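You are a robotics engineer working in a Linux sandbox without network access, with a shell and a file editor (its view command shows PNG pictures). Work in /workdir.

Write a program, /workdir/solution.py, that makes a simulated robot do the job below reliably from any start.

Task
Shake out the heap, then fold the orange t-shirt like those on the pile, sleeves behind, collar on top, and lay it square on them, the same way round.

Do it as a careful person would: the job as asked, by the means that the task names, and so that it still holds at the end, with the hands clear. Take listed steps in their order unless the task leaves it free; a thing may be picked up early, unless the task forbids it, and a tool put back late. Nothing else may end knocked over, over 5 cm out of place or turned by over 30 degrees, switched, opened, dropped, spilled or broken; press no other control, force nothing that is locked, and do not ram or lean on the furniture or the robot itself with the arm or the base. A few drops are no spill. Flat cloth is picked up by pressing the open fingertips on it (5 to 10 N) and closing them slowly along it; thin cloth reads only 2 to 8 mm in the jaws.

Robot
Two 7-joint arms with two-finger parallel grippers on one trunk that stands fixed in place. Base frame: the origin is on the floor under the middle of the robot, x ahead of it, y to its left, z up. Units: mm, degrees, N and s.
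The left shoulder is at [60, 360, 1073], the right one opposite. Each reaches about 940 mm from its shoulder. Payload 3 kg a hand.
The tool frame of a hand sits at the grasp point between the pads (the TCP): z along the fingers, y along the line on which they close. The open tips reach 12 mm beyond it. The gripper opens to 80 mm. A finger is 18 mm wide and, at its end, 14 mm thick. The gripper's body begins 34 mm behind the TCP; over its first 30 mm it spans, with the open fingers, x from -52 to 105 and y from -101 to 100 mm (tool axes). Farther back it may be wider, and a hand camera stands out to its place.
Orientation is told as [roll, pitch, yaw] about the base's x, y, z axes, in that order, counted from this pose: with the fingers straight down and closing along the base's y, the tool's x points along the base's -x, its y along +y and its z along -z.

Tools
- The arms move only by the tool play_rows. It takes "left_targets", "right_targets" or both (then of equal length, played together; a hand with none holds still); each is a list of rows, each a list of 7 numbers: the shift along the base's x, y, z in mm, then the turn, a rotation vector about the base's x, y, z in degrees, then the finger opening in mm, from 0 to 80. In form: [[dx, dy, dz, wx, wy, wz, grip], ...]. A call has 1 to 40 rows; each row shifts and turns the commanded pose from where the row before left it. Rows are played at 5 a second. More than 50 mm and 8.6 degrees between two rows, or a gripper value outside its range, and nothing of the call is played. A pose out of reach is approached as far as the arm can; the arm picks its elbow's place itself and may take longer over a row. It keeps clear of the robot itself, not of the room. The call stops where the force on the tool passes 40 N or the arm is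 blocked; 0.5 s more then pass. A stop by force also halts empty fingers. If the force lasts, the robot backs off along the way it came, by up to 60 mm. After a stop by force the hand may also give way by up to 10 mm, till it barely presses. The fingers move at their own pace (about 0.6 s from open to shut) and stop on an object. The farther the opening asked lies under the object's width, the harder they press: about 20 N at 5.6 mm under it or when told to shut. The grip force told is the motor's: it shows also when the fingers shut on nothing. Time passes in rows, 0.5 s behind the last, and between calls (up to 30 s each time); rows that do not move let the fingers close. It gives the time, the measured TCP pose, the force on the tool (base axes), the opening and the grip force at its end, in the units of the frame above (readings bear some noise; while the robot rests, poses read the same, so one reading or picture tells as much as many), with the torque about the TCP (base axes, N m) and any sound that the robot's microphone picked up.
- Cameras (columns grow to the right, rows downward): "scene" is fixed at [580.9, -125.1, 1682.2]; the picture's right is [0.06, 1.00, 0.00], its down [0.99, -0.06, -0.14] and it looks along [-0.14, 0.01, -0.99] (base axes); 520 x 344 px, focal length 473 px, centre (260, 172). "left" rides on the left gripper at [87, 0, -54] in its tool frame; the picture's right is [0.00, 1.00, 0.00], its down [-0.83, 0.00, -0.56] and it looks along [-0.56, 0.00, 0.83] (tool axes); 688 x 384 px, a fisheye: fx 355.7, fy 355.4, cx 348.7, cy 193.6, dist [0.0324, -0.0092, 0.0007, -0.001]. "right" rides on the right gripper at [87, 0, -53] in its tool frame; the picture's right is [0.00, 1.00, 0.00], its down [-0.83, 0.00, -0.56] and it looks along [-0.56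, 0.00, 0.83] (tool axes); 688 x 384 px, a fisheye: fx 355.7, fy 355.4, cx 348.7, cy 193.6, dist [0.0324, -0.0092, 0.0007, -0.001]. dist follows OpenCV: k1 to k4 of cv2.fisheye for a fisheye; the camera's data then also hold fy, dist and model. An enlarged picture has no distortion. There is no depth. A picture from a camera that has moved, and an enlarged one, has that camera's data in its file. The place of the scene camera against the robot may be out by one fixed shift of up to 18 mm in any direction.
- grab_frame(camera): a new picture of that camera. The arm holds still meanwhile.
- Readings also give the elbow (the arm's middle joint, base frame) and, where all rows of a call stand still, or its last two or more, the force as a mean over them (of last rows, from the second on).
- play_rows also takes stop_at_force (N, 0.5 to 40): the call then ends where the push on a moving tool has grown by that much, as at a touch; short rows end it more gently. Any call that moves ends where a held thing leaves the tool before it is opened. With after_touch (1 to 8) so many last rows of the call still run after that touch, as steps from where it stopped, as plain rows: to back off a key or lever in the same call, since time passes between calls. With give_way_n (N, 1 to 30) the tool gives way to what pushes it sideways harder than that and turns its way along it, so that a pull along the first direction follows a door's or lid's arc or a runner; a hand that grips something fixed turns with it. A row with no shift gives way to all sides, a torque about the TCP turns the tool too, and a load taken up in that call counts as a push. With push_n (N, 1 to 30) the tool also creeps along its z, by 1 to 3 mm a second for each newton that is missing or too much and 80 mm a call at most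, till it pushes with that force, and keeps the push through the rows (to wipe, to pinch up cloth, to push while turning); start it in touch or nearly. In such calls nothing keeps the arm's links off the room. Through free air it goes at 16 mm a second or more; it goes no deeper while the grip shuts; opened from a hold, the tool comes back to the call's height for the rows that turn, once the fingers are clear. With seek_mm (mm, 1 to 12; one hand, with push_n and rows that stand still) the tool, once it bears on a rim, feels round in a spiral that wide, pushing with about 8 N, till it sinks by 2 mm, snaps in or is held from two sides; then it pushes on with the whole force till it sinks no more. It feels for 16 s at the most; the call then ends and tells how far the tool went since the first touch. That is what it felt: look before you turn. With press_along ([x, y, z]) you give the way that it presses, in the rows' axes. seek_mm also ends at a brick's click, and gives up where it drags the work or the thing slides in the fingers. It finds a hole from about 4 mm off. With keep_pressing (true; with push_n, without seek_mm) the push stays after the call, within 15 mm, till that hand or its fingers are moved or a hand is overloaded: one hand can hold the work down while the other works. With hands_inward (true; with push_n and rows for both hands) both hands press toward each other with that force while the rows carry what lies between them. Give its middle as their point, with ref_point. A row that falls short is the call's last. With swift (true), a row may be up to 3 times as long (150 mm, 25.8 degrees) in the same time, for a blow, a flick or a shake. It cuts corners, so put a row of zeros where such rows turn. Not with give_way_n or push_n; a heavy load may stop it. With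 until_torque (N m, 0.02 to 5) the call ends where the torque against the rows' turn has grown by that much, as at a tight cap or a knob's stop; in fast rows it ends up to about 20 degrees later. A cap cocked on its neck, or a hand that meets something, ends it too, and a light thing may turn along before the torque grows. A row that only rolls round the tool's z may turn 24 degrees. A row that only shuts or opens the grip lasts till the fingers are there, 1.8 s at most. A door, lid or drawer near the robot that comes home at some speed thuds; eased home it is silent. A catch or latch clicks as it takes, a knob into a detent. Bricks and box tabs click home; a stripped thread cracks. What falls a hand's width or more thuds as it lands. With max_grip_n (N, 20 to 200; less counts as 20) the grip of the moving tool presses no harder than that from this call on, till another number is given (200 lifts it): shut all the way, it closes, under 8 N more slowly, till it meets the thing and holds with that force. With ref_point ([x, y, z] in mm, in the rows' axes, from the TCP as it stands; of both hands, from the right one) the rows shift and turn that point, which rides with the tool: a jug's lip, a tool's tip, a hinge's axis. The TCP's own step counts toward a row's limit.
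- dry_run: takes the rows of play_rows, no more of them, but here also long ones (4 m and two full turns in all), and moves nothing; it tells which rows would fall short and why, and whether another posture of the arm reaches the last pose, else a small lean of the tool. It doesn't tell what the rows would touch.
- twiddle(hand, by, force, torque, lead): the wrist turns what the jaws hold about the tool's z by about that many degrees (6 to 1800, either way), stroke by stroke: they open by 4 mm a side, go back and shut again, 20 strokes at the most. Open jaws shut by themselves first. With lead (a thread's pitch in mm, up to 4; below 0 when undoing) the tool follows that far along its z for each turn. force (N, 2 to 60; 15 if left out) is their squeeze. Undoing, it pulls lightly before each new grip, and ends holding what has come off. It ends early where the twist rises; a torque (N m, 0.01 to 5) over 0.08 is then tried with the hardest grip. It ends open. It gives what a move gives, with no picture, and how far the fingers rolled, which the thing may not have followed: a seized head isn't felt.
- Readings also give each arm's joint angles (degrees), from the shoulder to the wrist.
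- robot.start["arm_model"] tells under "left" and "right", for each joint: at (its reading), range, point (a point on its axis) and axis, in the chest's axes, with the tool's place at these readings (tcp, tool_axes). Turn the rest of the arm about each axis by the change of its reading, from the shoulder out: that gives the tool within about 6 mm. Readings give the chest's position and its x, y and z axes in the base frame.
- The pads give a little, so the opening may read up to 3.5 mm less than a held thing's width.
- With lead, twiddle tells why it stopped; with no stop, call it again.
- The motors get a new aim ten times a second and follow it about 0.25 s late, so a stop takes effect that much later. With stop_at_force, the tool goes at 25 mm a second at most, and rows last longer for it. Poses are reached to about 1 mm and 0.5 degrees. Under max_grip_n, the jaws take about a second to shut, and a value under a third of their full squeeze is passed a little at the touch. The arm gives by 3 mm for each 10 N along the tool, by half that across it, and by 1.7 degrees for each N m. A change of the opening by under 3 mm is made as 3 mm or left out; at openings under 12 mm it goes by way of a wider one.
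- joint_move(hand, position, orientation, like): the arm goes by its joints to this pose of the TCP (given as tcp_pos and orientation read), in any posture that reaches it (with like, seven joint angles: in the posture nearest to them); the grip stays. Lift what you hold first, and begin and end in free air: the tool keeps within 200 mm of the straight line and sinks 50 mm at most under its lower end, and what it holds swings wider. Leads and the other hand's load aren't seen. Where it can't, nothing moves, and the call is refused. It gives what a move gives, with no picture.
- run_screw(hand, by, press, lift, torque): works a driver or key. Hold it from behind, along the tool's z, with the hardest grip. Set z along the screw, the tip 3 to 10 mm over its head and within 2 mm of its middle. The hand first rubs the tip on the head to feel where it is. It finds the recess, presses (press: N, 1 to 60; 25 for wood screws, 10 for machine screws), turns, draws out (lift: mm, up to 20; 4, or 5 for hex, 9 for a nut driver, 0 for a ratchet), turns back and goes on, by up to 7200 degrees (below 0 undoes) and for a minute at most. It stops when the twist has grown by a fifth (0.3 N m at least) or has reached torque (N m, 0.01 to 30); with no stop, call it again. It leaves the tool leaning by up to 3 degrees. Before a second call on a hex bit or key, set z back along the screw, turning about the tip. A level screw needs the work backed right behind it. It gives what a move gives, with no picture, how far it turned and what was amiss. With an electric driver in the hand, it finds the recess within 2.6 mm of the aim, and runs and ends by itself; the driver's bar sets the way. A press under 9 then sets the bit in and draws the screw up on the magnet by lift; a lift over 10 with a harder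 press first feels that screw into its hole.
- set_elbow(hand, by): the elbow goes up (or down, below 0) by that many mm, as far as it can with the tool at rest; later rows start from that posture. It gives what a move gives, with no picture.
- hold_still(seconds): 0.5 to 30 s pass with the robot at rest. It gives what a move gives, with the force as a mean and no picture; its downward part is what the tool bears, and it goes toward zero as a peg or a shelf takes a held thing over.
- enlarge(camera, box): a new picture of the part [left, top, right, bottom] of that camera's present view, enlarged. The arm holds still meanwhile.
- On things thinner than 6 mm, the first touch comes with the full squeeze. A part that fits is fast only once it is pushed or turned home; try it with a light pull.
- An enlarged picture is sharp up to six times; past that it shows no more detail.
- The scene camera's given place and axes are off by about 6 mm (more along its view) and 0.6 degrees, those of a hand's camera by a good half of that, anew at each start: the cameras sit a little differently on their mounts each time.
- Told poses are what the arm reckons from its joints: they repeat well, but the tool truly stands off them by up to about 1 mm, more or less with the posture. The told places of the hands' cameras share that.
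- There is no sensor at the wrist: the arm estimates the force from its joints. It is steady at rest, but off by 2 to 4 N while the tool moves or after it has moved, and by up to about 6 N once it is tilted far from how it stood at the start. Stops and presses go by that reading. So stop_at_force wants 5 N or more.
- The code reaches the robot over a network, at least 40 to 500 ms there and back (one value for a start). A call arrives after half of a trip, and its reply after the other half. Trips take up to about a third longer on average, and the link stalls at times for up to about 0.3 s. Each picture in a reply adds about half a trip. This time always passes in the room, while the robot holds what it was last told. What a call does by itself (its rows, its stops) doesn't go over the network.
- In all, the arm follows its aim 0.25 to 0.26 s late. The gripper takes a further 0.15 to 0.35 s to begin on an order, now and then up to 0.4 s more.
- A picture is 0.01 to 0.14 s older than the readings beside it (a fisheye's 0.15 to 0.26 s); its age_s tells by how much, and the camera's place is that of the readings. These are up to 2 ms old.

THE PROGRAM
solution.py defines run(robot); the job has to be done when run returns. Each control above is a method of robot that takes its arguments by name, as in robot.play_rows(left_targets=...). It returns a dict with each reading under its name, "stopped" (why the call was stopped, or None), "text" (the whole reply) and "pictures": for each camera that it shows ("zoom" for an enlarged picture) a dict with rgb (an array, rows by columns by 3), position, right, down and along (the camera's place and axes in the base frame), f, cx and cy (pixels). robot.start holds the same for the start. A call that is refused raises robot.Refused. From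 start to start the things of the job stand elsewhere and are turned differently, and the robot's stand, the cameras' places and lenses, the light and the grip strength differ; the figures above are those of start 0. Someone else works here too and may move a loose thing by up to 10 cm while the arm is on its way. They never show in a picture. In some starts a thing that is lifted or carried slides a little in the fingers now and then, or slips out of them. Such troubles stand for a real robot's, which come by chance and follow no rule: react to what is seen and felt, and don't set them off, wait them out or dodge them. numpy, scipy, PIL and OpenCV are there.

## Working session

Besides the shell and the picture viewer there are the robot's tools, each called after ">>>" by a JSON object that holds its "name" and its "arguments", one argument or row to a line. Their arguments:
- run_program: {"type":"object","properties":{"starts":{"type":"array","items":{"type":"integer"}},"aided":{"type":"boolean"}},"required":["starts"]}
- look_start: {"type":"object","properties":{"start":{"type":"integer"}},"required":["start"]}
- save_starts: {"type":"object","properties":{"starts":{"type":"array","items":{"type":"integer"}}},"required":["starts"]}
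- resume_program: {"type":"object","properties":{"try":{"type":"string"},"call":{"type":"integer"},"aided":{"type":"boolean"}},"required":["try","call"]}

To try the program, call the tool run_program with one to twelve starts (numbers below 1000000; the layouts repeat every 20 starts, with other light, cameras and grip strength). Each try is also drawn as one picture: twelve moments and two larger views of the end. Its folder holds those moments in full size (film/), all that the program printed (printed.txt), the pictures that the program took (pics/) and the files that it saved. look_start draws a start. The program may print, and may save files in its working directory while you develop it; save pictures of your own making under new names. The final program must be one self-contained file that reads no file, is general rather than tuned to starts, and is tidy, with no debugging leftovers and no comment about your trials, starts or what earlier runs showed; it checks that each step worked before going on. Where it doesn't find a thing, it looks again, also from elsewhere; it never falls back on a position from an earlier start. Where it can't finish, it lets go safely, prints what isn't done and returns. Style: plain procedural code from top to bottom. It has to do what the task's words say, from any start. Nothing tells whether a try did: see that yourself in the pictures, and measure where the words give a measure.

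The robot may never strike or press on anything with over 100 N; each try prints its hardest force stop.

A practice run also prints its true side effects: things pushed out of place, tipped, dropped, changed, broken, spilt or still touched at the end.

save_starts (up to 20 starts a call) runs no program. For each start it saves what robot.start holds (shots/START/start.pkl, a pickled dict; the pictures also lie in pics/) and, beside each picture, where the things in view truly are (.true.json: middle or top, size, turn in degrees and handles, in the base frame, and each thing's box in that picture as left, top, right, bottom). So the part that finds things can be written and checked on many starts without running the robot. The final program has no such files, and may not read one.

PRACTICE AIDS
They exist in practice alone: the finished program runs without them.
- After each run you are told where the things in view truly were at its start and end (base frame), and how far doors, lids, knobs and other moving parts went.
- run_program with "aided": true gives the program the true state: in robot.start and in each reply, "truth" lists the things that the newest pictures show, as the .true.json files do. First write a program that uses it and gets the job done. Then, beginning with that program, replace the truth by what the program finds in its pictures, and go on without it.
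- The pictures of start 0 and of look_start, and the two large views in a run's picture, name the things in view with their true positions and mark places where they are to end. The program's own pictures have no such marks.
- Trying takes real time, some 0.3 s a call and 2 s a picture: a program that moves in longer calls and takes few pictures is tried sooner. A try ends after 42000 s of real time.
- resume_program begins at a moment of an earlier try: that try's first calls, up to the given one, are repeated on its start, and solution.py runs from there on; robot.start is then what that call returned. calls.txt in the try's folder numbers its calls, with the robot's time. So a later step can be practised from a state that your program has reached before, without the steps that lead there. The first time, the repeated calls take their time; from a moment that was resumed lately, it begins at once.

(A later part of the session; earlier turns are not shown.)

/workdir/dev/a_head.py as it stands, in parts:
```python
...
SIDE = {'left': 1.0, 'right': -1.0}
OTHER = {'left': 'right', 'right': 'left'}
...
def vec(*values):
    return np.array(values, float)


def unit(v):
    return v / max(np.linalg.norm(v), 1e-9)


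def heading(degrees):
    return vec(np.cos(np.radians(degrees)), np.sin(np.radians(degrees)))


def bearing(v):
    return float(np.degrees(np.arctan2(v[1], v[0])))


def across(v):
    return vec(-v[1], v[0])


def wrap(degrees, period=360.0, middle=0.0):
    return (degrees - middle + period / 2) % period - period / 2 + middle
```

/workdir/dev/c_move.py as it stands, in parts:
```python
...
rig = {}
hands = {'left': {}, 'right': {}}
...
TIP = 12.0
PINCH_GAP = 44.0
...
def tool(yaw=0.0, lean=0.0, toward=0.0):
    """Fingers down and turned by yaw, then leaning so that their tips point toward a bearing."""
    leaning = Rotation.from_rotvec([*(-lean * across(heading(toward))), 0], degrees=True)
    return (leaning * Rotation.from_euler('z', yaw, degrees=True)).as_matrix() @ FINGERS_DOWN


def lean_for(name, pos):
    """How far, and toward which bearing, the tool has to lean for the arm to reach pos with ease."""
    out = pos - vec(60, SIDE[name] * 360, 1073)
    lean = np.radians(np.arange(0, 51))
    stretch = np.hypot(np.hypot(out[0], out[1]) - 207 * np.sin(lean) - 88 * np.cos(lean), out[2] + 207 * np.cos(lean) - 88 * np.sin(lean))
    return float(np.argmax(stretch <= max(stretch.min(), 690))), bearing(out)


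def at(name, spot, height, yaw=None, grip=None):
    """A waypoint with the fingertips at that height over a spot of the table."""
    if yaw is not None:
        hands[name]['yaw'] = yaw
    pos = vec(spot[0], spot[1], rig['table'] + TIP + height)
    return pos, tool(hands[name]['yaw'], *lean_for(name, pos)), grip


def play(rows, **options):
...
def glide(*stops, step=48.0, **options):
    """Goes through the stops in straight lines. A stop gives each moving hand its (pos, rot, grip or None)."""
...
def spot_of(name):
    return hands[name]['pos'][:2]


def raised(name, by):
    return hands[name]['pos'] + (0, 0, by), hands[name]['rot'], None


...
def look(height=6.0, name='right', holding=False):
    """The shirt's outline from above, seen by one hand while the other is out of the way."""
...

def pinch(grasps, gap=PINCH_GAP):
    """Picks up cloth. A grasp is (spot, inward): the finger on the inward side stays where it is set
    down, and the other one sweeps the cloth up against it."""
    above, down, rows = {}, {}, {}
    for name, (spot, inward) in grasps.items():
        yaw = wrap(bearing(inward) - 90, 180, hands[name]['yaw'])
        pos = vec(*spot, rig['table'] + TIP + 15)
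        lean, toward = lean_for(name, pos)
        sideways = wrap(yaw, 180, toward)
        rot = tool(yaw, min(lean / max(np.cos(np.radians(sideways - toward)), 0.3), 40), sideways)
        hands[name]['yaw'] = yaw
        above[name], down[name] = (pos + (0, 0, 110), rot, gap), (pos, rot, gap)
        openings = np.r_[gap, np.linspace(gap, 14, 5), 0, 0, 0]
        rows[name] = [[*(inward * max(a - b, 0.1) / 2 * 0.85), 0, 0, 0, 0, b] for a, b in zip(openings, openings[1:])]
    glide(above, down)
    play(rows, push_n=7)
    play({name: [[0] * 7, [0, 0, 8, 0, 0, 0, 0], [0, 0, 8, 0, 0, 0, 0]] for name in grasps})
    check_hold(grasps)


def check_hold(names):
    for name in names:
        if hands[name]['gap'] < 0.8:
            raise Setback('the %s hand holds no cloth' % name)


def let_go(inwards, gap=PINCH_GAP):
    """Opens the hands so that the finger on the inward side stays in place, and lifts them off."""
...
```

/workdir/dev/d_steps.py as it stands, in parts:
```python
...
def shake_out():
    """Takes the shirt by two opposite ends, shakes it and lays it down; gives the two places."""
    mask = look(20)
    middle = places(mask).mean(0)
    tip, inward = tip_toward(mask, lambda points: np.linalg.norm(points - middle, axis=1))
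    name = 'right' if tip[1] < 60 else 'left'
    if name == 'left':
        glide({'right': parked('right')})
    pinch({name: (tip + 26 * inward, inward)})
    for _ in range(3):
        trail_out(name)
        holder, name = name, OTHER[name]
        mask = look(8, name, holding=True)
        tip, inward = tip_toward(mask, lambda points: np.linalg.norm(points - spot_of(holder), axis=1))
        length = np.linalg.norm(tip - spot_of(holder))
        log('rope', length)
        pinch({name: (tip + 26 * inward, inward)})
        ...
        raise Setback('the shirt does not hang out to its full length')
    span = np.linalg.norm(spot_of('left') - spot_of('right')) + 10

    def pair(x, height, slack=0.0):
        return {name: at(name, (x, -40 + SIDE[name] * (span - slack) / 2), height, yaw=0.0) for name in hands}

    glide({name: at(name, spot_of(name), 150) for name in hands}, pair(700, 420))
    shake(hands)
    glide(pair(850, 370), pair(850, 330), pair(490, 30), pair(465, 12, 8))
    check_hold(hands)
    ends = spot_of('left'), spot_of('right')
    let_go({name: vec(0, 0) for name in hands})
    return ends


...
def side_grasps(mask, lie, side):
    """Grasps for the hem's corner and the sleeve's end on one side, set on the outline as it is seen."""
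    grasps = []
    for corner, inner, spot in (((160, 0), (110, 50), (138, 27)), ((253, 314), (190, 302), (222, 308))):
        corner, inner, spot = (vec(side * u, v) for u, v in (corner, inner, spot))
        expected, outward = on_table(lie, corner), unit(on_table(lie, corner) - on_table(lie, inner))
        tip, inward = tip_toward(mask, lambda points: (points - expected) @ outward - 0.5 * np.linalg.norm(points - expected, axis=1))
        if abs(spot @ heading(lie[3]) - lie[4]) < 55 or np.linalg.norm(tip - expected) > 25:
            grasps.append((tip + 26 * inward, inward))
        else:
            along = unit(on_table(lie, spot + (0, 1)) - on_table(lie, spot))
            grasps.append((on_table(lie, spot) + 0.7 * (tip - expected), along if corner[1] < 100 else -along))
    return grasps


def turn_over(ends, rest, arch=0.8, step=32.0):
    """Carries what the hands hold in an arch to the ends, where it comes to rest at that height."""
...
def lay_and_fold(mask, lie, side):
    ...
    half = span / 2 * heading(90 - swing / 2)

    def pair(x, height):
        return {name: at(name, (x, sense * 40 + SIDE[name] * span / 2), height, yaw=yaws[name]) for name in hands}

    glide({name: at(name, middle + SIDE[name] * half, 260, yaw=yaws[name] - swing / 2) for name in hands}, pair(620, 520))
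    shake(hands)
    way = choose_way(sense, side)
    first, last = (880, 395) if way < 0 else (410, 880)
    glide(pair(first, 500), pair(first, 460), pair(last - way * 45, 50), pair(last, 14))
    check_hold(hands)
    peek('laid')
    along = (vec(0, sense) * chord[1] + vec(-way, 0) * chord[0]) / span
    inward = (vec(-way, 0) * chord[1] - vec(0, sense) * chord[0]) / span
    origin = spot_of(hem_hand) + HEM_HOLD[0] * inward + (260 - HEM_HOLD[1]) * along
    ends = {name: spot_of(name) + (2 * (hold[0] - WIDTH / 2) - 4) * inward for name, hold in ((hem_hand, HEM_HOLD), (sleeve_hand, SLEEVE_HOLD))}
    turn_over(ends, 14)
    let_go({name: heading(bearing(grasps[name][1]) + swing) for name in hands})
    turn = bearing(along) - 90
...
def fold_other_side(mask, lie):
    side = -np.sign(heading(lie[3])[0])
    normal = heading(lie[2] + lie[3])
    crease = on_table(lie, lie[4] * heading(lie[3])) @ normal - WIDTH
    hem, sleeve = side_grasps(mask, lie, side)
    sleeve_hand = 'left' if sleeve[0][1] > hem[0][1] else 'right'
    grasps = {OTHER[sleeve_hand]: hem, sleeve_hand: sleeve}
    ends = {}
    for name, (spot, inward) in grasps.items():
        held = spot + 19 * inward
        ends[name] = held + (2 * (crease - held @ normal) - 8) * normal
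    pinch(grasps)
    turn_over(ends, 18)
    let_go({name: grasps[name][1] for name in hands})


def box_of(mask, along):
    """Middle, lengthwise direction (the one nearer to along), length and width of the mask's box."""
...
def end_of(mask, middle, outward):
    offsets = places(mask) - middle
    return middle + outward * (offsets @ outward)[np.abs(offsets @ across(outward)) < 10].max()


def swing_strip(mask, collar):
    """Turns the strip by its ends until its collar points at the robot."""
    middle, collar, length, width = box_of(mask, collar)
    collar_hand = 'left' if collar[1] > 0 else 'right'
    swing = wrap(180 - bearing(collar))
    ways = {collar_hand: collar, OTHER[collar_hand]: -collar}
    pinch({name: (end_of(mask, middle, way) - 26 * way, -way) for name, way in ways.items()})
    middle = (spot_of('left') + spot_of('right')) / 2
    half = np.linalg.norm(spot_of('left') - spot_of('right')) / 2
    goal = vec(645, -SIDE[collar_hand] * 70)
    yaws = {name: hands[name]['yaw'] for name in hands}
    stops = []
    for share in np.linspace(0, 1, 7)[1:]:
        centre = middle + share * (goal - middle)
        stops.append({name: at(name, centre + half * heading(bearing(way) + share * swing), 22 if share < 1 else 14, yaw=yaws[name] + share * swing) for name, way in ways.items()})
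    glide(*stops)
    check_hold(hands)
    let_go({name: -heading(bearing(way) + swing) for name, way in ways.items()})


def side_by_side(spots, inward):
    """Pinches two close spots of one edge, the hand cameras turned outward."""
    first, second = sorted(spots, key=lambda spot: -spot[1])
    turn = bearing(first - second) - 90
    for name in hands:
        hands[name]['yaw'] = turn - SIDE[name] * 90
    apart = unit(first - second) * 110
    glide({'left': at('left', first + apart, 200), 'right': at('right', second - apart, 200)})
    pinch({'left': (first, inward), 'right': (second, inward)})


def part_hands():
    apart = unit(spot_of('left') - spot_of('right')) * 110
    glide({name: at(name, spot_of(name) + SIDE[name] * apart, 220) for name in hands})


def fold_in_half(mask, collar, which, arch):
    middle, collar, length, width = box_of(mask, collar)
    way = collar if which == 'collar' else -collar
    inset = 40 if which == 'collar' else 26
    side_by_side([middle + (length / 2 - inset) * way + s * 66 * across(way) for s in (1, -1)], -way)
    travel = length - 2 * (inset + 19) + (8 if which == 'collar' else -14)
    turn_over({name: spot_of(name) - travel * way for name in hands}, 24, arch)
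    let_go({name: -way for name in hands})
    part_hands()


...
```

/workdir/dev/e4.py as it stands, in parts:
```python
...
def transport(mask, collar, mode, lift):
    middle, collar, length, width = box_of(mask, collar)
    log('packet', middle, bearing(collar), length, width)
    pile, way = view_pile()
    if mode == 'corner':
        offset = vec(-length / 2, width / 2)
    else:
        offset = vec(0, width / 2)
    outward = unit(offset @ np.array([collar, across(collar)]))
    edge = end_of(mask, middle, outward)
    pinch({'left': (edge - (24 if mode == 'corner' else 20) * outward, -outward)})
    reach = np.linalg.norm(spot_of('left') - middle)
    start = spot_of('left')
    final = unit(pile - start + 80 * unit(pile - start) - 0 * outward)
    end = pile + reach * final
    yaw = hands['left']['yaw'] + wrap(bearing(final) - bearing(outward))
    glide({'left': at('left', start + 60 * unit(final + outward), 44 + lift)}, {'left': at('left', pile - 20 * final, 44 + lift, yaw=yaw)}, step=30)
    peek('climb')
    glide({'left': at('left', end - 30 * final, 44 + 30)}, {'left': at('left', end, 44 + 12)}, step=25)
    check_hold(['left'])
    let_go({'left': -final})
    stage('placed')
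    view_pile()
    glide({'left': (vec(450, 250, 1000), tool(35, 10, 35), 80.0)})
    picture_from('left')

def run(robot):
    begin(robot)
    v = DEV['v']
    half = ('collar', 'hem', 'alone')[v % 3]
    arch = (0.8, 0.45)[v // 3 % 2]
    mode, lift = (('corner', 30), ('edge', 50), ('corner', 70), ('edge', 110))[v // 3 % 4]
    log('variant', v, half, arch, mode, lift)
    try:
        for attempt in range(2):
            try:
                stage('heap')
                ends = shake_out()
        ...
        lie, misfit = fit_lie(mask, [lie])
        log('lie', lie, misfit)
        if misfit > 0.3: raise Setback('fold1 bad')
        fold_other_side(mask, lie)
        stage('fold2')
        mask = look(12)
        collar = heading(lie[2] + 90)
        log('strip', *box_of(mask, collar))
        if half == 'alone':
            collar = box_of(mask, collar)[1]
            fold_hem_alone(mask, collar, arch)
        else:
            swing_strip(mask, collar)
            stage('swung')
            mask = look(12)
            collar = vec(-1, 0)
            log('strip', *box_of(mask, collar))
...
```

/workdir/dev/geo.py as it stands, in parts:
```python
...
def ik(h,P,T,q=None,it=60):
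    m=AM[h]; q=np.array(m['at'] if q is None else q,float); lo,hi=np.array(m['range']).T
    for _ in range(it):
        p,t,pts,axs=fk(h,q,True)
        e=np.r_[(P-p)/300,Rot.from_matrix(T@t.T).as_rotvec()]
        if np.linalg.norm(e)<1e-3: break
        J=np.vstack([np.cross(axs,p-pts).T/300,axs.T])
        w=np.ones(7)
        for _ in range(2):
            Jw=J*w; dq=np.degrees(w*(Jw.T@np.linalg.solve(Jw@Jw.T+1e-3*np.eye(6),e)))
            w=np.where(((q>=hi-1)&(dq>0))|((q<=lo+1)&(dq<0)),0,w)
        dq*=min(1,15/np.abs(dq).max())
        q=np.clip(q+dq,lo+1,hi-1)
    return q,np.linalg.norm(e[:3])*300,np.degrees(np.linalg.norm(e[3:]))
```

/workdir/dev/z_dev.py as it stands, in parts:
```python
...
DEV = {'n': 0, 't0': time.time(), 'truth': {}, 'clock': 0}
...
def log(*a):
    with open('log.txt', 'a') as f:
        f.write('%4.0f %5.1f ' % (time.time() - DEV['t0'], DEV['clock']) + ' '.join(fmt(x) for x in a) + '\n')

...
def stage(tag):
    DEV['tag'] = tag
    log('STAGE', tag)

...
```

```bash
            log('packet', *box_of(mask, collar))
            flip(mask, collar)
            stage('flipped')
            mask = look(18)
        stage('pile')
        transport(mask, vec(1, 0), mode, lift)
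        print('done', v)
    except Exception as e:
        log('END', traceback.format_exc()[-600:])
        print('gave up', v, DEV.get('tag'), str(e)[:80])
        try:
            let_go({name: vec(0, 0) for name in hands}); stage('end'); look()
        except Exception as e:
            log('END2', str(e))
E
cat > dev/mock.py <<'E'
"""kinematic mock: python3 dev/mock.py variant kind"""
import sys,os; sys.path.insert(0,'/workdir/dev')
import geo, numpy as np, cv2, pickle
from scipy.spatial.transform import Rotation as Rot
from scipy.spatial.distance import cdist
def body(h,q):
    P,T,pts,ax=geo.fk(h,q,True); S=[]
    def cap(a,b,r):
        for t in np.linspace(0,1,8): S.append([*(a+t*(b-a)),r])
    cap(pts[3],pts[4],55); cap(pts[4],P-T[:,2]*207,55); cap(P-T[:,2]*260,P-T[:,2]*110,48)
    cap(P-T[:,2]*66-T[:,1]*70,P-T[:,2]*66+T[:,1]*70,34); cap(P-T[:,2]*66,P-T[:,2]*66+T[:,0]*85,28); cap(P,P-T[:,2]*40,14)
    return np.array(S)
class Refused(Exception): pass
class Robot:
    Refused=Refused
    def __init__(s,k):
        st=pickle.load(open(f'/workdir/shots/{k}/start.pkl','rb')); s.start=st; s.t=0
        s.q={h:np.array(st[h+'_joint angles'],float) for h in('left','right')}
        s.P={};s.T={};s.g={}
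        for h in s.q: s.P[h]=np.array(st[h+'_tcp_pos'],float); s.T[h]=geo.ori(*st[h+'_orientation']); s.g[h]=80
        s.floor=754.6
    def reply(s):
        r={'clock':s.t,'stopped':None,'text':'','pictures':{}}
        for h in s.q:
            r[h+'_tcp_pos']=s.P[h].copy(); r[h+'_orientation']=Rot.from_matrix(s.T[h]@geo.R0.T).as_euler('xyz',degrees=True)
            r[h+'_finger_gap']=max(s.g[h],3); r[h+'_wrist_force']=[0,0,0]; r[h+'_joint angles']=s.q[h]; r[h+'_grip_force']=0
        return r
    def play_rows(s,left_targets=None,right_targets=None,**o):
        R={h:v for h,v in(('left',left_targets),('right',right_targets)) if v}
        n=len(next(iter(R.values()))); assert n<=40 and all(len(v)==n for v in R.values())
        k=3 if o.get('swift') else 1; worst=0; near=1e9; low=1e9; lim=''
        if o.get('push_n'):
            for h in R: s.P[h]=s.P[h]+s.T[h][:,2]*min(80,(s.P[h][2]-s.floor)/-s.T[h][2,2])
        for i in range(n):
            for h in R:
                row=np.array(R[h][i]); assert np.linalg.norm(row[:3])<=50*k and np.linalg.norm(row[3:6])<=8.6*k and 0<=row[6]<=80,row
                s.P[h]=s.P[h]+row[:3]; s.T[h]=Rot.from_rotvec(row[3:6],degrees=True).as_matrix()@s.T[h]; s.g[h]=row[6]
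                s.q[h],e,a=geo.ik(h,s.P[h],s.T[h],s.q[h],30); worst=max(worst,e+3*a)
                lo,hi=np.array(geo.AM[h]['range']).T
                for j in np.where((s.q[h]<lo+4)|(s.q[h]>hi-4))[0]: lim=f'{h} J{j+1}={s.q[h][j]:.0f}'
                low=min(low,min((s.P[h]+s.T[h]@[x,y,-34])[2] for x in(-52,105) for y in(-101,100)))
            A,B=body('left',s.q['left']),body('right',s.q['right'])
            near=min(near,(cdist(A[:,:3],B[:,:3])-A[:,3:]-B[:,3]).min())
        s.t+=n*0.2+0.7
        f=sys._getframe(1); who=[]
        while f and f.f_code.co_name!='run':
            if f.f_code.co_name not in('play','glide'): who.append(f.f_code.co_name)
            f=f.f_back
        if worst>3 or near<25 or low<742 or lim: print('  !! t=%.0f'%s.t,'<'.join(who),'miss %.0f near %.0f low %.0f'%(worst,near,low),lim,*[np.round(s.P[h]) for h in R])
        return s.reply()
    def grab_frame(s,camera):
        r=s.reply(); r['pictures']={camera:{}}; s.t+=0.4; return r
    def hold_still(s,seconds): s.t+=seconds; return s.reply()
def load():
    G={}; exec(compile(open('/workdir/solution.py').read(),'solution.py','exec'),G); return G
def poly(G,pts):
    m=np.zeros(G['CELLS'],np.uint8); cv2.fillPoly(m,[np.int32(((np.array(pts)-G['CORNER'])/G['CELL'])[:,::-1])],1); return m>0
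def rect(G,c,a,L,W):
    b=G['across'](a); return poly(G,[c+s*a*L/2+t*b*W/2 for s,t in((1,1),(1,-1),(-1,-1),(-1,1))])
E
cat > dev/m4.py <<'E'
from mock import *
os.makedirs('/tmp/mock',exist_ok=True); os.chdir('/tmp/mock')
def trial(k,hyp,way):
    print('== layout',k,'hyp',hyp,'way',way); open('log.txt','w')
    G=load(); R=Robot(k); vec=G['vec']; M={}
    G['save']=lambda *a:None; G['choose_way']=lambda *a:way
    G['DEV']['truth']['folde_top']={'centre':[600,440,771],'yaw':-90}
    def patch(p,z):
        f=sys._getframe(1); L=f.f_locals; run=f
        while run.f_code.co_name!='run': run=run.f_back
        V=run.f_locals; tag=G['DEV']['tag']
        if tag=='heap':
            if not L['holding']: return poly(G,[(520,-200),(700,-240),(710,-80),(560,-30)])
            h=G['OTHER'][L['name']]; e=G['spot_of'](h); d=G['unit'](vec(440,-40-G['SIDE'][h]*190)-e)
            return poly(G,[e,e+300*d+60*G['across'](d),e+480*d,e+300*d-60*G['across'](d)])
        if tag=='spread':
            a,b=V['ends']; A,C=vec(145,15),vec(-235,310)
            g=[(A,C),(C,A),(A*(-1,1),C*(-1,1)),(C*(-1,1),A*(-1,1)),(C,C*(-1,1))][hyp]
            n=-G['across'](G['unit'](g[1]-g[0])); lie=vec(0,0,G['bearing'](b-a)-G['bearing'](g[1]-g[0]),G['bearing'](n),g[0]@n)
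            lie[:2]=(a+b)/2-G['on_table'](lie,(g[0]+g[1])/2); return G['silhouette'](lie)>0
        if tag=='fold1': return G['silhouette'](V['lie'])>0
        if tag=='fold2':
            lie=V['lie']; M['a']=G['heading'](lie[2]+90); M['c']=G['on_table'](lie,vec(0,216)); return rect(G,M['c'],M['a'],432,182)
        if tag=='swung':
            M['c']=vec(645,-np.sign(M['a'][1])*70); M['a']=vec(-1,0); return rect(G,M['c'],M['a'],432,182)
        if tag=='half': return rect(G,M['c']+M['a']*(-108 if V['half']=='collar' else 108),M['a'],215,182)
        return rect(G,vec(700,40),vec(1,0),215,182)
    G['orange_patch']=patch
    G['run'](R); print('   clock',R.t)
    for l in open('log.txt'):
        if 'END' in l or 'File' in l or 'Error' in l or 'span' in l: print(l.rstrip())
for a in [(0,0,-1),(1,1,-1),(2,2,-1),(3,3,1),(4,4,1),(5,0,1),(8,1,1),(11,1,-1)]: trial(*a)
E
cat > dev/build.sh <<'E'
cd /workdir/dev; cat a_head.py b_see.py c_move.py d_steps.py z_dev.py $1 > ../solution.py
E
sh dev/build.sh e4.py; cd dev; time python3 m4.py
```

```text
== layout 0 hyp 0 way -1
  !! t=98 swing_strip miss 0 near 71 low 767 right J7=118 [817.  70. 764.] [473.  70. 764.]
  !! t=101 let_go<swing_strip miss 0 near 68 low 767 right J7=118 [835.  70. 889.] [455.  70. 889.]
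  !! t=109 pinch<side_by_side<fold_in_half miss 0 near 22 low 799  [466. 135. 765.] [467.   3. 765.]
  !! t=112 pinch<side_by_side<fold_in_half miss 0 near 22 low 789  [485. 135. 755.] [485.   3. 755.]
  !! t=113 pinch<side_by_side<fold_in_half miss 0 near 22 low 789  [485. 135. 771.] [485.   3. 771.]
  !! t=117 turn_over<fold_in_half miss 0 near 22 low 755  [810. 135. 774.] [810.   3. 774.]
done 0
   clock 146.60000000000005
   1  51.7 span 252 261 swing -65.8
== layout 1 hyp 1 way -1
  !! t=49 pinch<lay_and_fold miss 0 near 84 low 724  [ 743. -161.  765.] [ 476. -276.  765.]
  !! t=51 pinch<lay_and_fold miss 0 near 72 low 713  [ 734. -179.  755.] [ 484. -259.  755.]
  !! t=52 pinch<lay_and_fold miss 0 near 72 low 713  [ 734. -179.  771.] [ 484. -259.  771.]
  !! t=100 swing_strip miss 0 near -8 low 768 right J3=160 [473. -70. 764.] [817. -70. 764.]
  !! t=103 let_go<swing_strip miss 0 near -4 low 768  [455. -70. 889.] [835. -70. 889.]
  !! t=106 look miss 0 near 34 low 929 left J3=-163 [ 430.  500. 1080.] [ 525.  -70. 1298.]
  !! t=110 side_by_side<fold_in_half miss 6 near 259 low 956 left J1=163 [836. 105. 950.] [ 835. -247.  950.]
  !! t=112 pinch<side_by_side<fold_in_half miss 67 near 125 low 724 right J1=-163 [835.  -5. 765.] [ 836. -137.  765.]
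  !! t=115 pinch<side_by_side<fold_in_half miss 66 near 113 low 713 right J3=160 [817. -14. 755.] [ 817. -128.  755.]
  !! t=116 pinch<side_by_side<fold_in_half miss 50 near 110 low 713 left J2=-98 [817. -14. 771.] [ 817. -128.  771.]
  !! t=120 turn_over<fold_in_half miss 154 near 3 low 755 left J1=160 [486. -14. 774.] [ 486. -128.  774.]
  !! t=123 let_go<fold_in_half miss 0 near 3 low 808  [504. -14. 899.] [ 504. -128.  899.]
  !! t=132 pinch<flip miss 0 near 21 low 799  [625.  -5. 765.] [ 626. -137.  765.]
  !! t=134 pinch<flip miss 0 near 20 low 789  [607.  -5. 755.] [ 607. -137.  755.]
  !! t=136 pinch<flip miss 0 near 20 low 789  [607.  -5. 771.] [ 607. -137.  771.]
  !! t=142 flip miss 6 near 21 low 798 left J1=163 [630. 106. 764.] [630. -26. 764.]
  !! t=145 let_go<flip miss 0 near 22 low 798  [611. 106. 889.] [611. -26. 889.]
done 1
   clock 171.8000000000001
   1  52.5 span 263 261 swing 66.6
== layout 2 hyp 2 way -1
  !! t=112 flip miss 377 near -99 low 979 right J7=118 [ 420. -106.  950.] [752.   9. 950.]
  !! t=114 pinch<flip miss 418 near -97 low 799 right J7=118 [523. -70. 765.] [648. -27. 765.]
  !! t=116 pinch<flip miss 285 near -57 low 789 right J7=118 [530. -88. 755.] [654. -44. 755.]
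  !! t=117 pinch<flip miss 334 near -59 low 789 right J7=118 [530. -88. 771.] [654. -44. 771.]
  !! t=124 flip miss 969 near -91 low 798 right J7=118 [630. 106. 764.] [630. -26. 764.]
  !! t=127 let_go<flip miss 124 near 41 low 798 right J7=118 [611. 106. 889.] [611. -26. 889.]
  !! t=128 part_hands<flip miss 131 near 130 low 950 right J7=118 [611. 216. 970.] [ 611. -136.  970.]
  !! t=131 look miss 627 near 289 low 1014 right J7=118 [ 430.  500. 1080.] [ 525.  -70. 1298.]
  !! t=134 view_pile<transport miss 606 near 596 low 1114 right J7=118 [ 640.  420. 1150.] [ 430. -500. 1080.]
  !! t=151 view_pile<transport miss 289 near 716 low 996 right J7=118 [ 640.  420. 1150.] [ 430. -500. 1080.]
done 2
   clock 154.10000000000008
   1  51.5 span 261 261 swing -66.6
== layout 3 hyp 3 way 1
  !! t=49 pinch<lay_and_fold miss 0 near 79 low 732  [ 735. -161.  765.] [ 478. -276.  765.]
  !! t=52 pinch<lay_and_fold miss 0 near 68 low 722  [ 725. -178.  755.] [ 485. -259.  755.]
  !! t=53 pinch<lay_and_fold miss 0 near 68 low 722  [ 725. -178.  771.] [ 485. -259.  771.]
  !! t=64 lay_and_fold miss 0 near 89 low 686  [880. 171. 764.] [880. -91. 764.]
  !! t=68 turn_over<lay_and_fold miss 0 near 54 low 706  [636.  87. 764.] [ 797. -119.  764.]
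  !! t=100 swing_strip miss 0 near 69 low 765 left J7=118 [473. -70. 764.] [817. -70. 764.]
  !! t=102 let_go<swing_strip miss 0 near 69 low 765 left J7=118 [454. -70. 889.] [836. -70. 889.]
  !! t=111 pinch<side_by_side<fold_in_half miss 0 near 22 low 799  [467.  -5. 765.] [ 466. -137.  765.]
  !! t=113 pinch<side_by_side<fold_in_half miss 0 near 22 low 789  [485.  -5. 755.] [ 485. -137.  755.]
  !! t=115 pinch<side_by_side<fold_in_half miss 0 near 22 low 789  [485.  -5. 771.] [ 485. -137.  771.]
  !! t=118 turn_over<fold_in_half miss 173 near 22 low 754 left J2=-98 [810.  -5. 774.] [ 810. -137.  774.]
  !! t=121 let_go<fold_in_half miss 29 near 69 low 754 left J1=163 [792.  -5. 899.] [ 792. -137.  899.]
  !! t=122 part_hands<fold_in_half miss 5 near 126 low 920 left J1=163 [792. 105. 970.] [ 792. -247.  970.]
  !! t=132 pinch<transport miss 174 near 465 low 793 left J2=-98 [752.   0. 765.]
  !! t=134 pinch<transport miss 55 near 461 low 782 left J2=-98 [753. -19. 755.]
  !! t=136 pinch<transport miss 56 near 457 low 782 left J2=-98 [753. -19. 771.]
  !! t=140 transport miss 176 near 469 low 818 left J1=163 [606. 421. 844.]
done 3
   clock 149.20000000000007
   1  52.9 span 253 261 swing 65.8
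== layout 4 hyp 4 way 1
  !! t=51 pinch<lay_and_fold miss 0 near 78 low 734  [484. 170. 755.] [720. 103. 755.]
  !! t=52 pinch<lay_and_fold miss 0 near 78 low 734  [484. 170. 771.] [720. 103. 771.]
  !! t=63 lay_and_fold miss 0 near 86 low 709  [880. 171. 764.] [880. -91. 764.]
  !! t=66 turn_over<lay_and_fold miss 0 near 92 low 726  [636.  87. 764.] [ 797. -119.  764.]
  !! t=98 swing_strip miss 0 near 57 low 765 left J7=118 [473. -70. 764.] [817. -70. 764.]
  !! t=101 let_go<swing_strip miss 0 near 60 low 765 left J7=118 [454. -70. 889.] [836. -70. 889.]
  !! t=108 side_by_side<fold_in_half miss 6 near 262 low 956 left J1=163 [836. 105. 950.] [ 836. -247.  950.]
  !! t=110 pinch<side_by_side<fold_in_half miss 67 near 125 low 724 left J2=-98 [835.  -5. 765.] [ 836. -137.  765.]
  !! t=113 pinch<side_by_side<fold_in_half miss 66 near 113 low 713 left J2=-98 [817. -14. 755.] [ 817. -128.  755.]
  !! t=114 pinch<side_by_side<fold_in_half miss 50 near 110 low 713 left J2=-98 [817. -14. 771.] [ 817. -128.  771.]
  !! t=118 turn_over<fold_in_half miss 164 near 5 low 750 left J1=160 [486. -14. 774.] [ 486. -128.  774.]
  !! t=120 let_go<fold_in_half miss 0 near 5 low 808  [504. -14. 899.] [ 504. -128.  899.]
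  !! t=130 pinch<flip miss 0 near 22 low 799  [626.  -5. 765.] [ 625. -137.  765.]
  !! t=132 pinch<flip miss 0 near 22 low 789  [607.  -5. 755.] [ 607. -137.  755.]
  !! t=133 pinch<flip miss 0 near 22 low 789  [607.  -5. 771.] [ 607. -137.  771.]
  !! t=139 flip miss 6 near 22 low 798 left J1=163 [630. 106. 764.] [630. -26. 764.]
  !! t=142 let_go<flip miss 0 near 22 low 798  [611. 106. 889.] [611. -26. 889.]
done 4
   clock 169.2000000000001
   1  51.9 span 246 261 swing -70.8
== layout 5 hyp 0 way 1
  !! t=62 lay_and_fold miss 0 near 89 low 686  [880.  91. 764.] [ 880. -171.  764.]
  !! t=66 turn_over<lay_and_fold miss 0 near 54 low 706  [797. 119. 764.] [636. -87. 764.]
  !! t=114 pinch<flip miss 0 near 9 low 799  [624. -27. 765.] [749. -70. 765.]
  !! t=116 pinch<flip miss 0 near 10 low 789  [618. -44. 755.] [742. -88. 755.]
  !! t=118 pinch<flip miss 0 near 10 low 789  [618. -44. 771.] [742. -88. 771.]
  !! t=124 flip miss 0 near 4 low 798  [630. 106. 764.] [630. -26. 764.]
  !! t=127 let_go<flip miss 0 near 22 low 798  [611. 106. 889.] [611. -26. 889.]
done 5
   clock 154.10000000000005
   1  51.7 span 252 261 swing -65.8
== layout 8 hyp 1 way 1
  !! t=49 pinch<lay_and_fold miss 0 near 84 low 724  [ 743. -161.  765.] [ 476. -276.  765.]
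  !! t=51 pinch<lay_and_fold miss 0 near 69 low 713  [ 734. -179.  755.] [ 484. -259.  755.]
  !! t=52 pinch<lay_and_fold miss 0 near 69 low 713  [ 734. -179.  771.] [ 484. -259.  771.]
  !! t=64 lay_and_fold miss 0 near 87 low 688  [880. 171. 764.] [880. -91. 764.]
  !! t=67 turn_over<lay_and_fold miss 0 near 54 low 707  [636.  87. 764.] [ 797. -119.  764.]
  !! t=113 pinch<flip miss 0 near -34 low 799  [749.  68. 765.] [624.  25. 765.]
  !! t=115 pinch<flip miss 0 near -37 low 789  [742.  86. 755.] [618.  42. 755.]
  !! t=116 pinch<flip miss 0 near -37 low 789  [742.  86. 771.] [618.  42. 771.]
  !! t=122 flip miss 0 near -45 low 798  [630. 106. 764.] [630. -26. 764.]
  !! t=125 let_go<flip miss 0 near 22 low 798  [611. 106. 889.] [611. -26. 889.]
done 8
   clock 152.4000000000001
   1  52.5 span 263 261 swing 66.6
== layout 11 hyp 1 way -1
  !! t=49 pinch<lay_and_fold miss 0 near 84 low 724  [ 743. -161.  765.] [ 476. -276.  765.]
  !! t=51 pinch<lay_and_fold miss 0 near 65 low 713  [ 734. -179.  755.] [ 484. -259.  755.]
  !! t=52 pinch<lay_and_fold miss 0 near 65 low 713  [ 734. -179.  771.] [ 484. -259.  771.]
  !! t=110 flip miss 489 near -71 low 979 left J7=118 [752. -11. 950.] [420. 104. 950.]
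  !! t=112 pinch<flip miss 468 near -88 low 799 left J7=118 [648.  25. 765.] [523.  68. 765.]
  !! t=114 pinch<flip miss 383 near -74 low 789 left J7=118 [654.  42. 755.] [530.  86. 755.]
  !! t=115 pinch<flip miss 401 near -82 low 789 left J7=118 [654.  42. 771.] [530.  86. 771.]
  !! t=122 flip miss 860 near -104 low 798 right J3=163 [630. 106. 764.] [630. -26. 764.]
  !! t=125 let_go<flip miss 112 near 7 low 798 left J7=118 [611. 106. 889.] [611. -26. 889.]
  !! t=126 part_hands<flip miss 116 near 80 low 950 left J7=118 [611. 216. 970.] [ 611. -136.  970.]
  !! t=129 look miss 302 near 241 low 1014 left J7=118 [ 430.  500. 1080.] [ 525.  -70. 1298.]
  !! t=132 view_pile<transport miss 467 near 540 low 1114 left J7=118 [ 640.  420. 1150.] [ 430. -500. 1080.]
  !! t=136 pinch<transport miss 610 near 644 low 799 left J7=118 [699. 110. 765.]
  !! t=138 pinch<transport miss 629 near 658 low 789 left J7=118 [699.  91. 755.]
  !! t=139 pinch<transport miss 629 near 658 low 789 left J7=118 [699.  91. 771.]
  !! t=143 transport miss 608 near 665 low 831 left J7=118 [605. 421. 904.]
  !! t=145 transport miss 490 near 680 low 840 left J7=118 [586. 490. 806.]
  !! t=148 let_go<transport miss 496 near 680 low 840 left J7=118 [581. 508. 931.]
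  !! t=150 view_pile<transport miss 397 near 702 low 995 left J7=118 [ 640.  420. 1150.] [ 430. -500. 1080.]
  !! t=152 transport miss 497 near 705 low 1015 left J7=118 [ 450.  250. 1000.]
done 11
   clock 152.60000000000005
   1  52.5 span 263 261 swing 66.6
real	0m18.533s
user	0m18.041s
sys	0m0.267s
```

```bash
cd /workdir/dev; python3 - <<'E'
import re
s=open('geo.py').read()
s=s.replace("        dq*=min(1,15/np.abs(dq).max())","        if _==0 or True:\n            N=np.eye(7)-np.linalg.pinv(J,1e-3)@J; dq=dq+(N@np.array([0,0,-0.15*q[2],0,0,0,0]) if np.linalg.norm(e)>0.02 else 0)\n        dq*=min(1,15/np.abs(dq).max())")
open('geo.py','w').write(s)
s=open('mock.py').read()
s=s.replace("for x in(-52,105) for y in(-101,100)","for x,y in((-32,101),(32,101),(-32,-101),(32,-101),(105,30),(105,-30),(-52,0))").replace("near<25","near<18")
open('mock.py','w').write(s)

s=open('c_move.py').read()
s=s.replace("""    lean = np.radians(np.arange(0, 51))
""","""    lean = np.radians(np.arange(0, 51))
    lean = lean[pos[2] + 34 * np.cos(lean) - 108 * np.sin(lean) > rig['table'] + 5]
""").replace("max(stretch.min(), 690)","max(stretch.min(), 698)")
a=s.index("def pinch("); b=s.index("def check_hold")
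s=s[:a]+'''def touch_down(name, spot, yaw, gap):
    """Waypoints above a spot and just over the cloth there, with both fingertips level."""
    pos = vec(*spot, rig['table'] + TIP + 15)
    lean, toward = lean_for(name, pos)
    sideways = wrap(yaw, 180, toward)
    rot = tool(yaw, min(lean / max(np.cos(np.radians(sideways - toward)), 0.3), 24), sideways)
    hands[name]['yaw'] = yaw
    return (pos + (0, 0, 100), rot, gap), (pos, rot, gap)


def pinch(grasps, gap=PINCH_GAP):
    """Picks up cloth. A grasp is (spot, inward): the finger on the inward side is set down at the spot
    and stays there, and the other one sweeps the cloth up against it."""
    above, down, rows = {}, {}, {}
    for name, (spot, inward) in grasps.items():
        yaw = wrap(bearing(inward) - 90, 180, hands[name]['yaw'])
        above[name], down[name] = touch_down(name, spot - gap / 2 * inward, yaw, gap)
        openings = np.r_[gap, np.linspace(gap, 14, 5), 0, 0, 0]
        rows[name] = [[*(inward * max(a - b, 0.1) / 2 * 0.85), 0, 0, 0, 0, b] for a, b in zip(openings, openings[1:])]
    glide(above, down)
    play(rows, push_n=7)
    play({name: [[0] * 7, [0, 0, 8, 0, 0, 0, 0], [0, 0, 8, 0, 0, 0, 0]] for name in grasps})
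    check_hold(grasps)


'''+s[b:]
open('c_move.py','w').write(s)

s=open('d_steps.py').read()
s=s.replace("tip + 26 * inward","tip + 48 * inward")
s=s.replace("(x, -40 + SIDE[name] * (span - slack) / 2)","(x, -15 + SIDE[name] * (span - slack) / 2)").replace("pair(490, 30), pair(465, 12, 8)","pair(480, 30), pair(450, 12, 8)")
s=s.replace("((160, 0), (110, 50), (138, 27)), ((253, 314), (190, 302), (222, 308))","((160, 0), (110, 50), (138, 48)), ((253, 314), (190, 302), (222, 286))")
s=s.replace("""    def pair(x, height):
        return {name: at(name, (x, sense * 40 + SIDE[name] * span / 2), height, yaw=yaws[name]) for name in hands}
""","""    def pair(x, height, y=0.0):
        return {name: at(name, (x, y + SIDE[name] * span / 2), height, yaw=yaws[name]) for name in hands}
""")
s=s.replace("""    first, last = (880, 395) if way < 0 else (410, 880)
    glide(pair(first, 500), pair(first, 460), pair(last - way * 45, 50), pair(last, 14))
""","""    first, last, y = (880, 395, sense * 40) if way < 0 else (400, 880, 0)
    glide(pair(first, 500, y), pair(first, 460, y), pair(last - way * 45, 50, y), pair(last, 18, y))
""")
s=s.replace("held = spot + 19 * inward","held = spot - 3 * inward")
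a=s.index("def swing_strip"); b=s.index("def side_by_side")
s=s[:a]+'''def swing_strip(mask, collar):
    """Presses on both ends of the strip and slides it round until its collar points at the robot."""
    middle, collar, length, width = box_of(mask, collar)
    collar_hand = 'left' if collar[1] > 0 else 'right'
    swing = wrap(SIDE[collar_hand] * 165 - bearing(collar))
    ways = {collar_hand: collar, OTHER[collar_hand]: -collar}
    half = length / 2 - 48
    above, down, rows = {}, {}, {}
    for name, way in ways.items():
        above[name], down[name] = touch_down(name, middle + half * way, -swing / 2, 30.0)
    glide(above, down)
    goal = vec(650, -SIDE[collar_hand] * 15)
    for name, way in ways.items():
        shares = np.linspace(0, 1, 15)
        track = np.array([middle + share * (goal - middle) + half * heading(bearing(way) + share * swing) for share in shares])
        last = touch_down(name, track[-1], swing / 2, 30.0)[1][1]
        turn = Rotation.from_matrix(last @ hands[name]['rot'].T).as_rotvec(degrees=True) / (len(track) - 1)
        rows[name] = [[0, 0, 0, 0, 0, 0, 30]] + [[*step, 0, *turn, 30] for step in np.diff(track, axis=0)]
    play(rows, push_n=DEV['press'])
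    glide({name: raised(name, 130) for name in hands})
    return heading(bearing(collar) + swing)


'''+s[b:]
s=s.replace("def side_by_side(spots, inward):","def side_by_side(spots, inward, gap):").replace("(second, inward)})","(second, inward)}, gap)")
a=s.index("def fold_in_half")
s=s[:a]+'''def fold_in_half(mask, collar, depth, gap, arch):
    middle, collar, length, width = box_of(mask, collar)
    spots = [end_of(mask, middle + s * 68 * across(collar), collar) - (depth + 4) * collar for s in (1, -1)]
    side_by_side(spots, -collar, gap)
    travel = 2 * np.mean((np.array(spots) - middle) @ collar) + 8
    turn_over({name: spot_of(name) - travel * collar for name in hands}, 22, arch)
    let_go({name: -collar for name in hands}, gap)
    part_hands()
    return -collar
'''
open('d_steps.py','w').write(s)

s=open('e4.py').read()
s=s.replace("half = ('collar', 'hem', 'alone')[v % 3]","half = ((46, 44), (32, 36), (23, 30))[v % 3]\n    DEV['press'] = (7, 4)[v % 2]")
a=s.index("        if half == 'alone':"); b=s.index("        print('done'")
s=s[:a]+'''        collar = swing_strip(mask, collar)
        stage('swung')
        mask = look(12)
        log('strip', *box_of(mask, collar))
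        try:
            collar = fold_in_half(mask, collar, *half, arch)
        except Setback as e:
            log('SETBACK', str(e))
            let_go({name: vec(0, 0) for name in hands}); part_hands()
            mask = look(12)
            collar = fold_in_half(mask, collar, 46, 44, arch)
        stage('half')
        mask = look(18)
        stage('pile')
        transport(mask, collar, mode, lift)
'''+s[b:]
s=s.replace("pinch({'left': (edge - (24 if mode == 'corner' else 20) * outward, -outward)})","pinch({'left': (edge - (44 if mode == 'corner' else 36) * outward, -outward)}, 50.0)")
s=s.replace("    outward = unit(offset @","    hands['left']['yaw'] = 20.0\n    outward = unit(offset @")
open('e4.py','w').write(s)
s=open('m4.py').read()
s=s.replace("M['c']=vec(645,-np.sign(M['a'][1])*70); M['a']=vec(-1,0)","M['c']=vec(650,-np.sign(M['a'][1])*15); M['a']=V['collar']").replace("(-108 if V['half']=='collar' else 108)","-108")
open('m4.py','w').write(s)
E
sh build.sh e4.py; python3 m4.py
```

```text
== layout 0 hyp 0 way -1
done 0
   clock 142.80000000000007
   1  52.1 span 251 261 swing -70.9
== layout 1 hyp 1 way -1
done 1
   clock 145.20000000000005
   1  52.9 span 259 261 swing 71.3
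== layout 2 hyp 2 way -1
done 2
   clock 143.00000000000006
   1  51.9 span 258 261 swing -71.3
== layout 3 hyp 3 way 1
done 3
   clock 145.40000000000006
   1  53.3 span 252 261 swing 70.9
== layout 4 hyp 4 way 1
done 4
   clock 144.80000000000004
   1  52.3 span 246 261 swing -73.5
== layout 5 hyp 0 way 1
done 5
   clock 143.60000000000002
   1  52.1 span 251 261 swing -70.9
== layout 8 hyp 1 way 1
done 8
   clock 145.4000000000001
   1  52.9 span 259 261 swing 71.3
== layout 11 hyp 1 way -1
done 11
   clock 145.80000000000007
   1  52.9 span 259 261 swing 71.3
```

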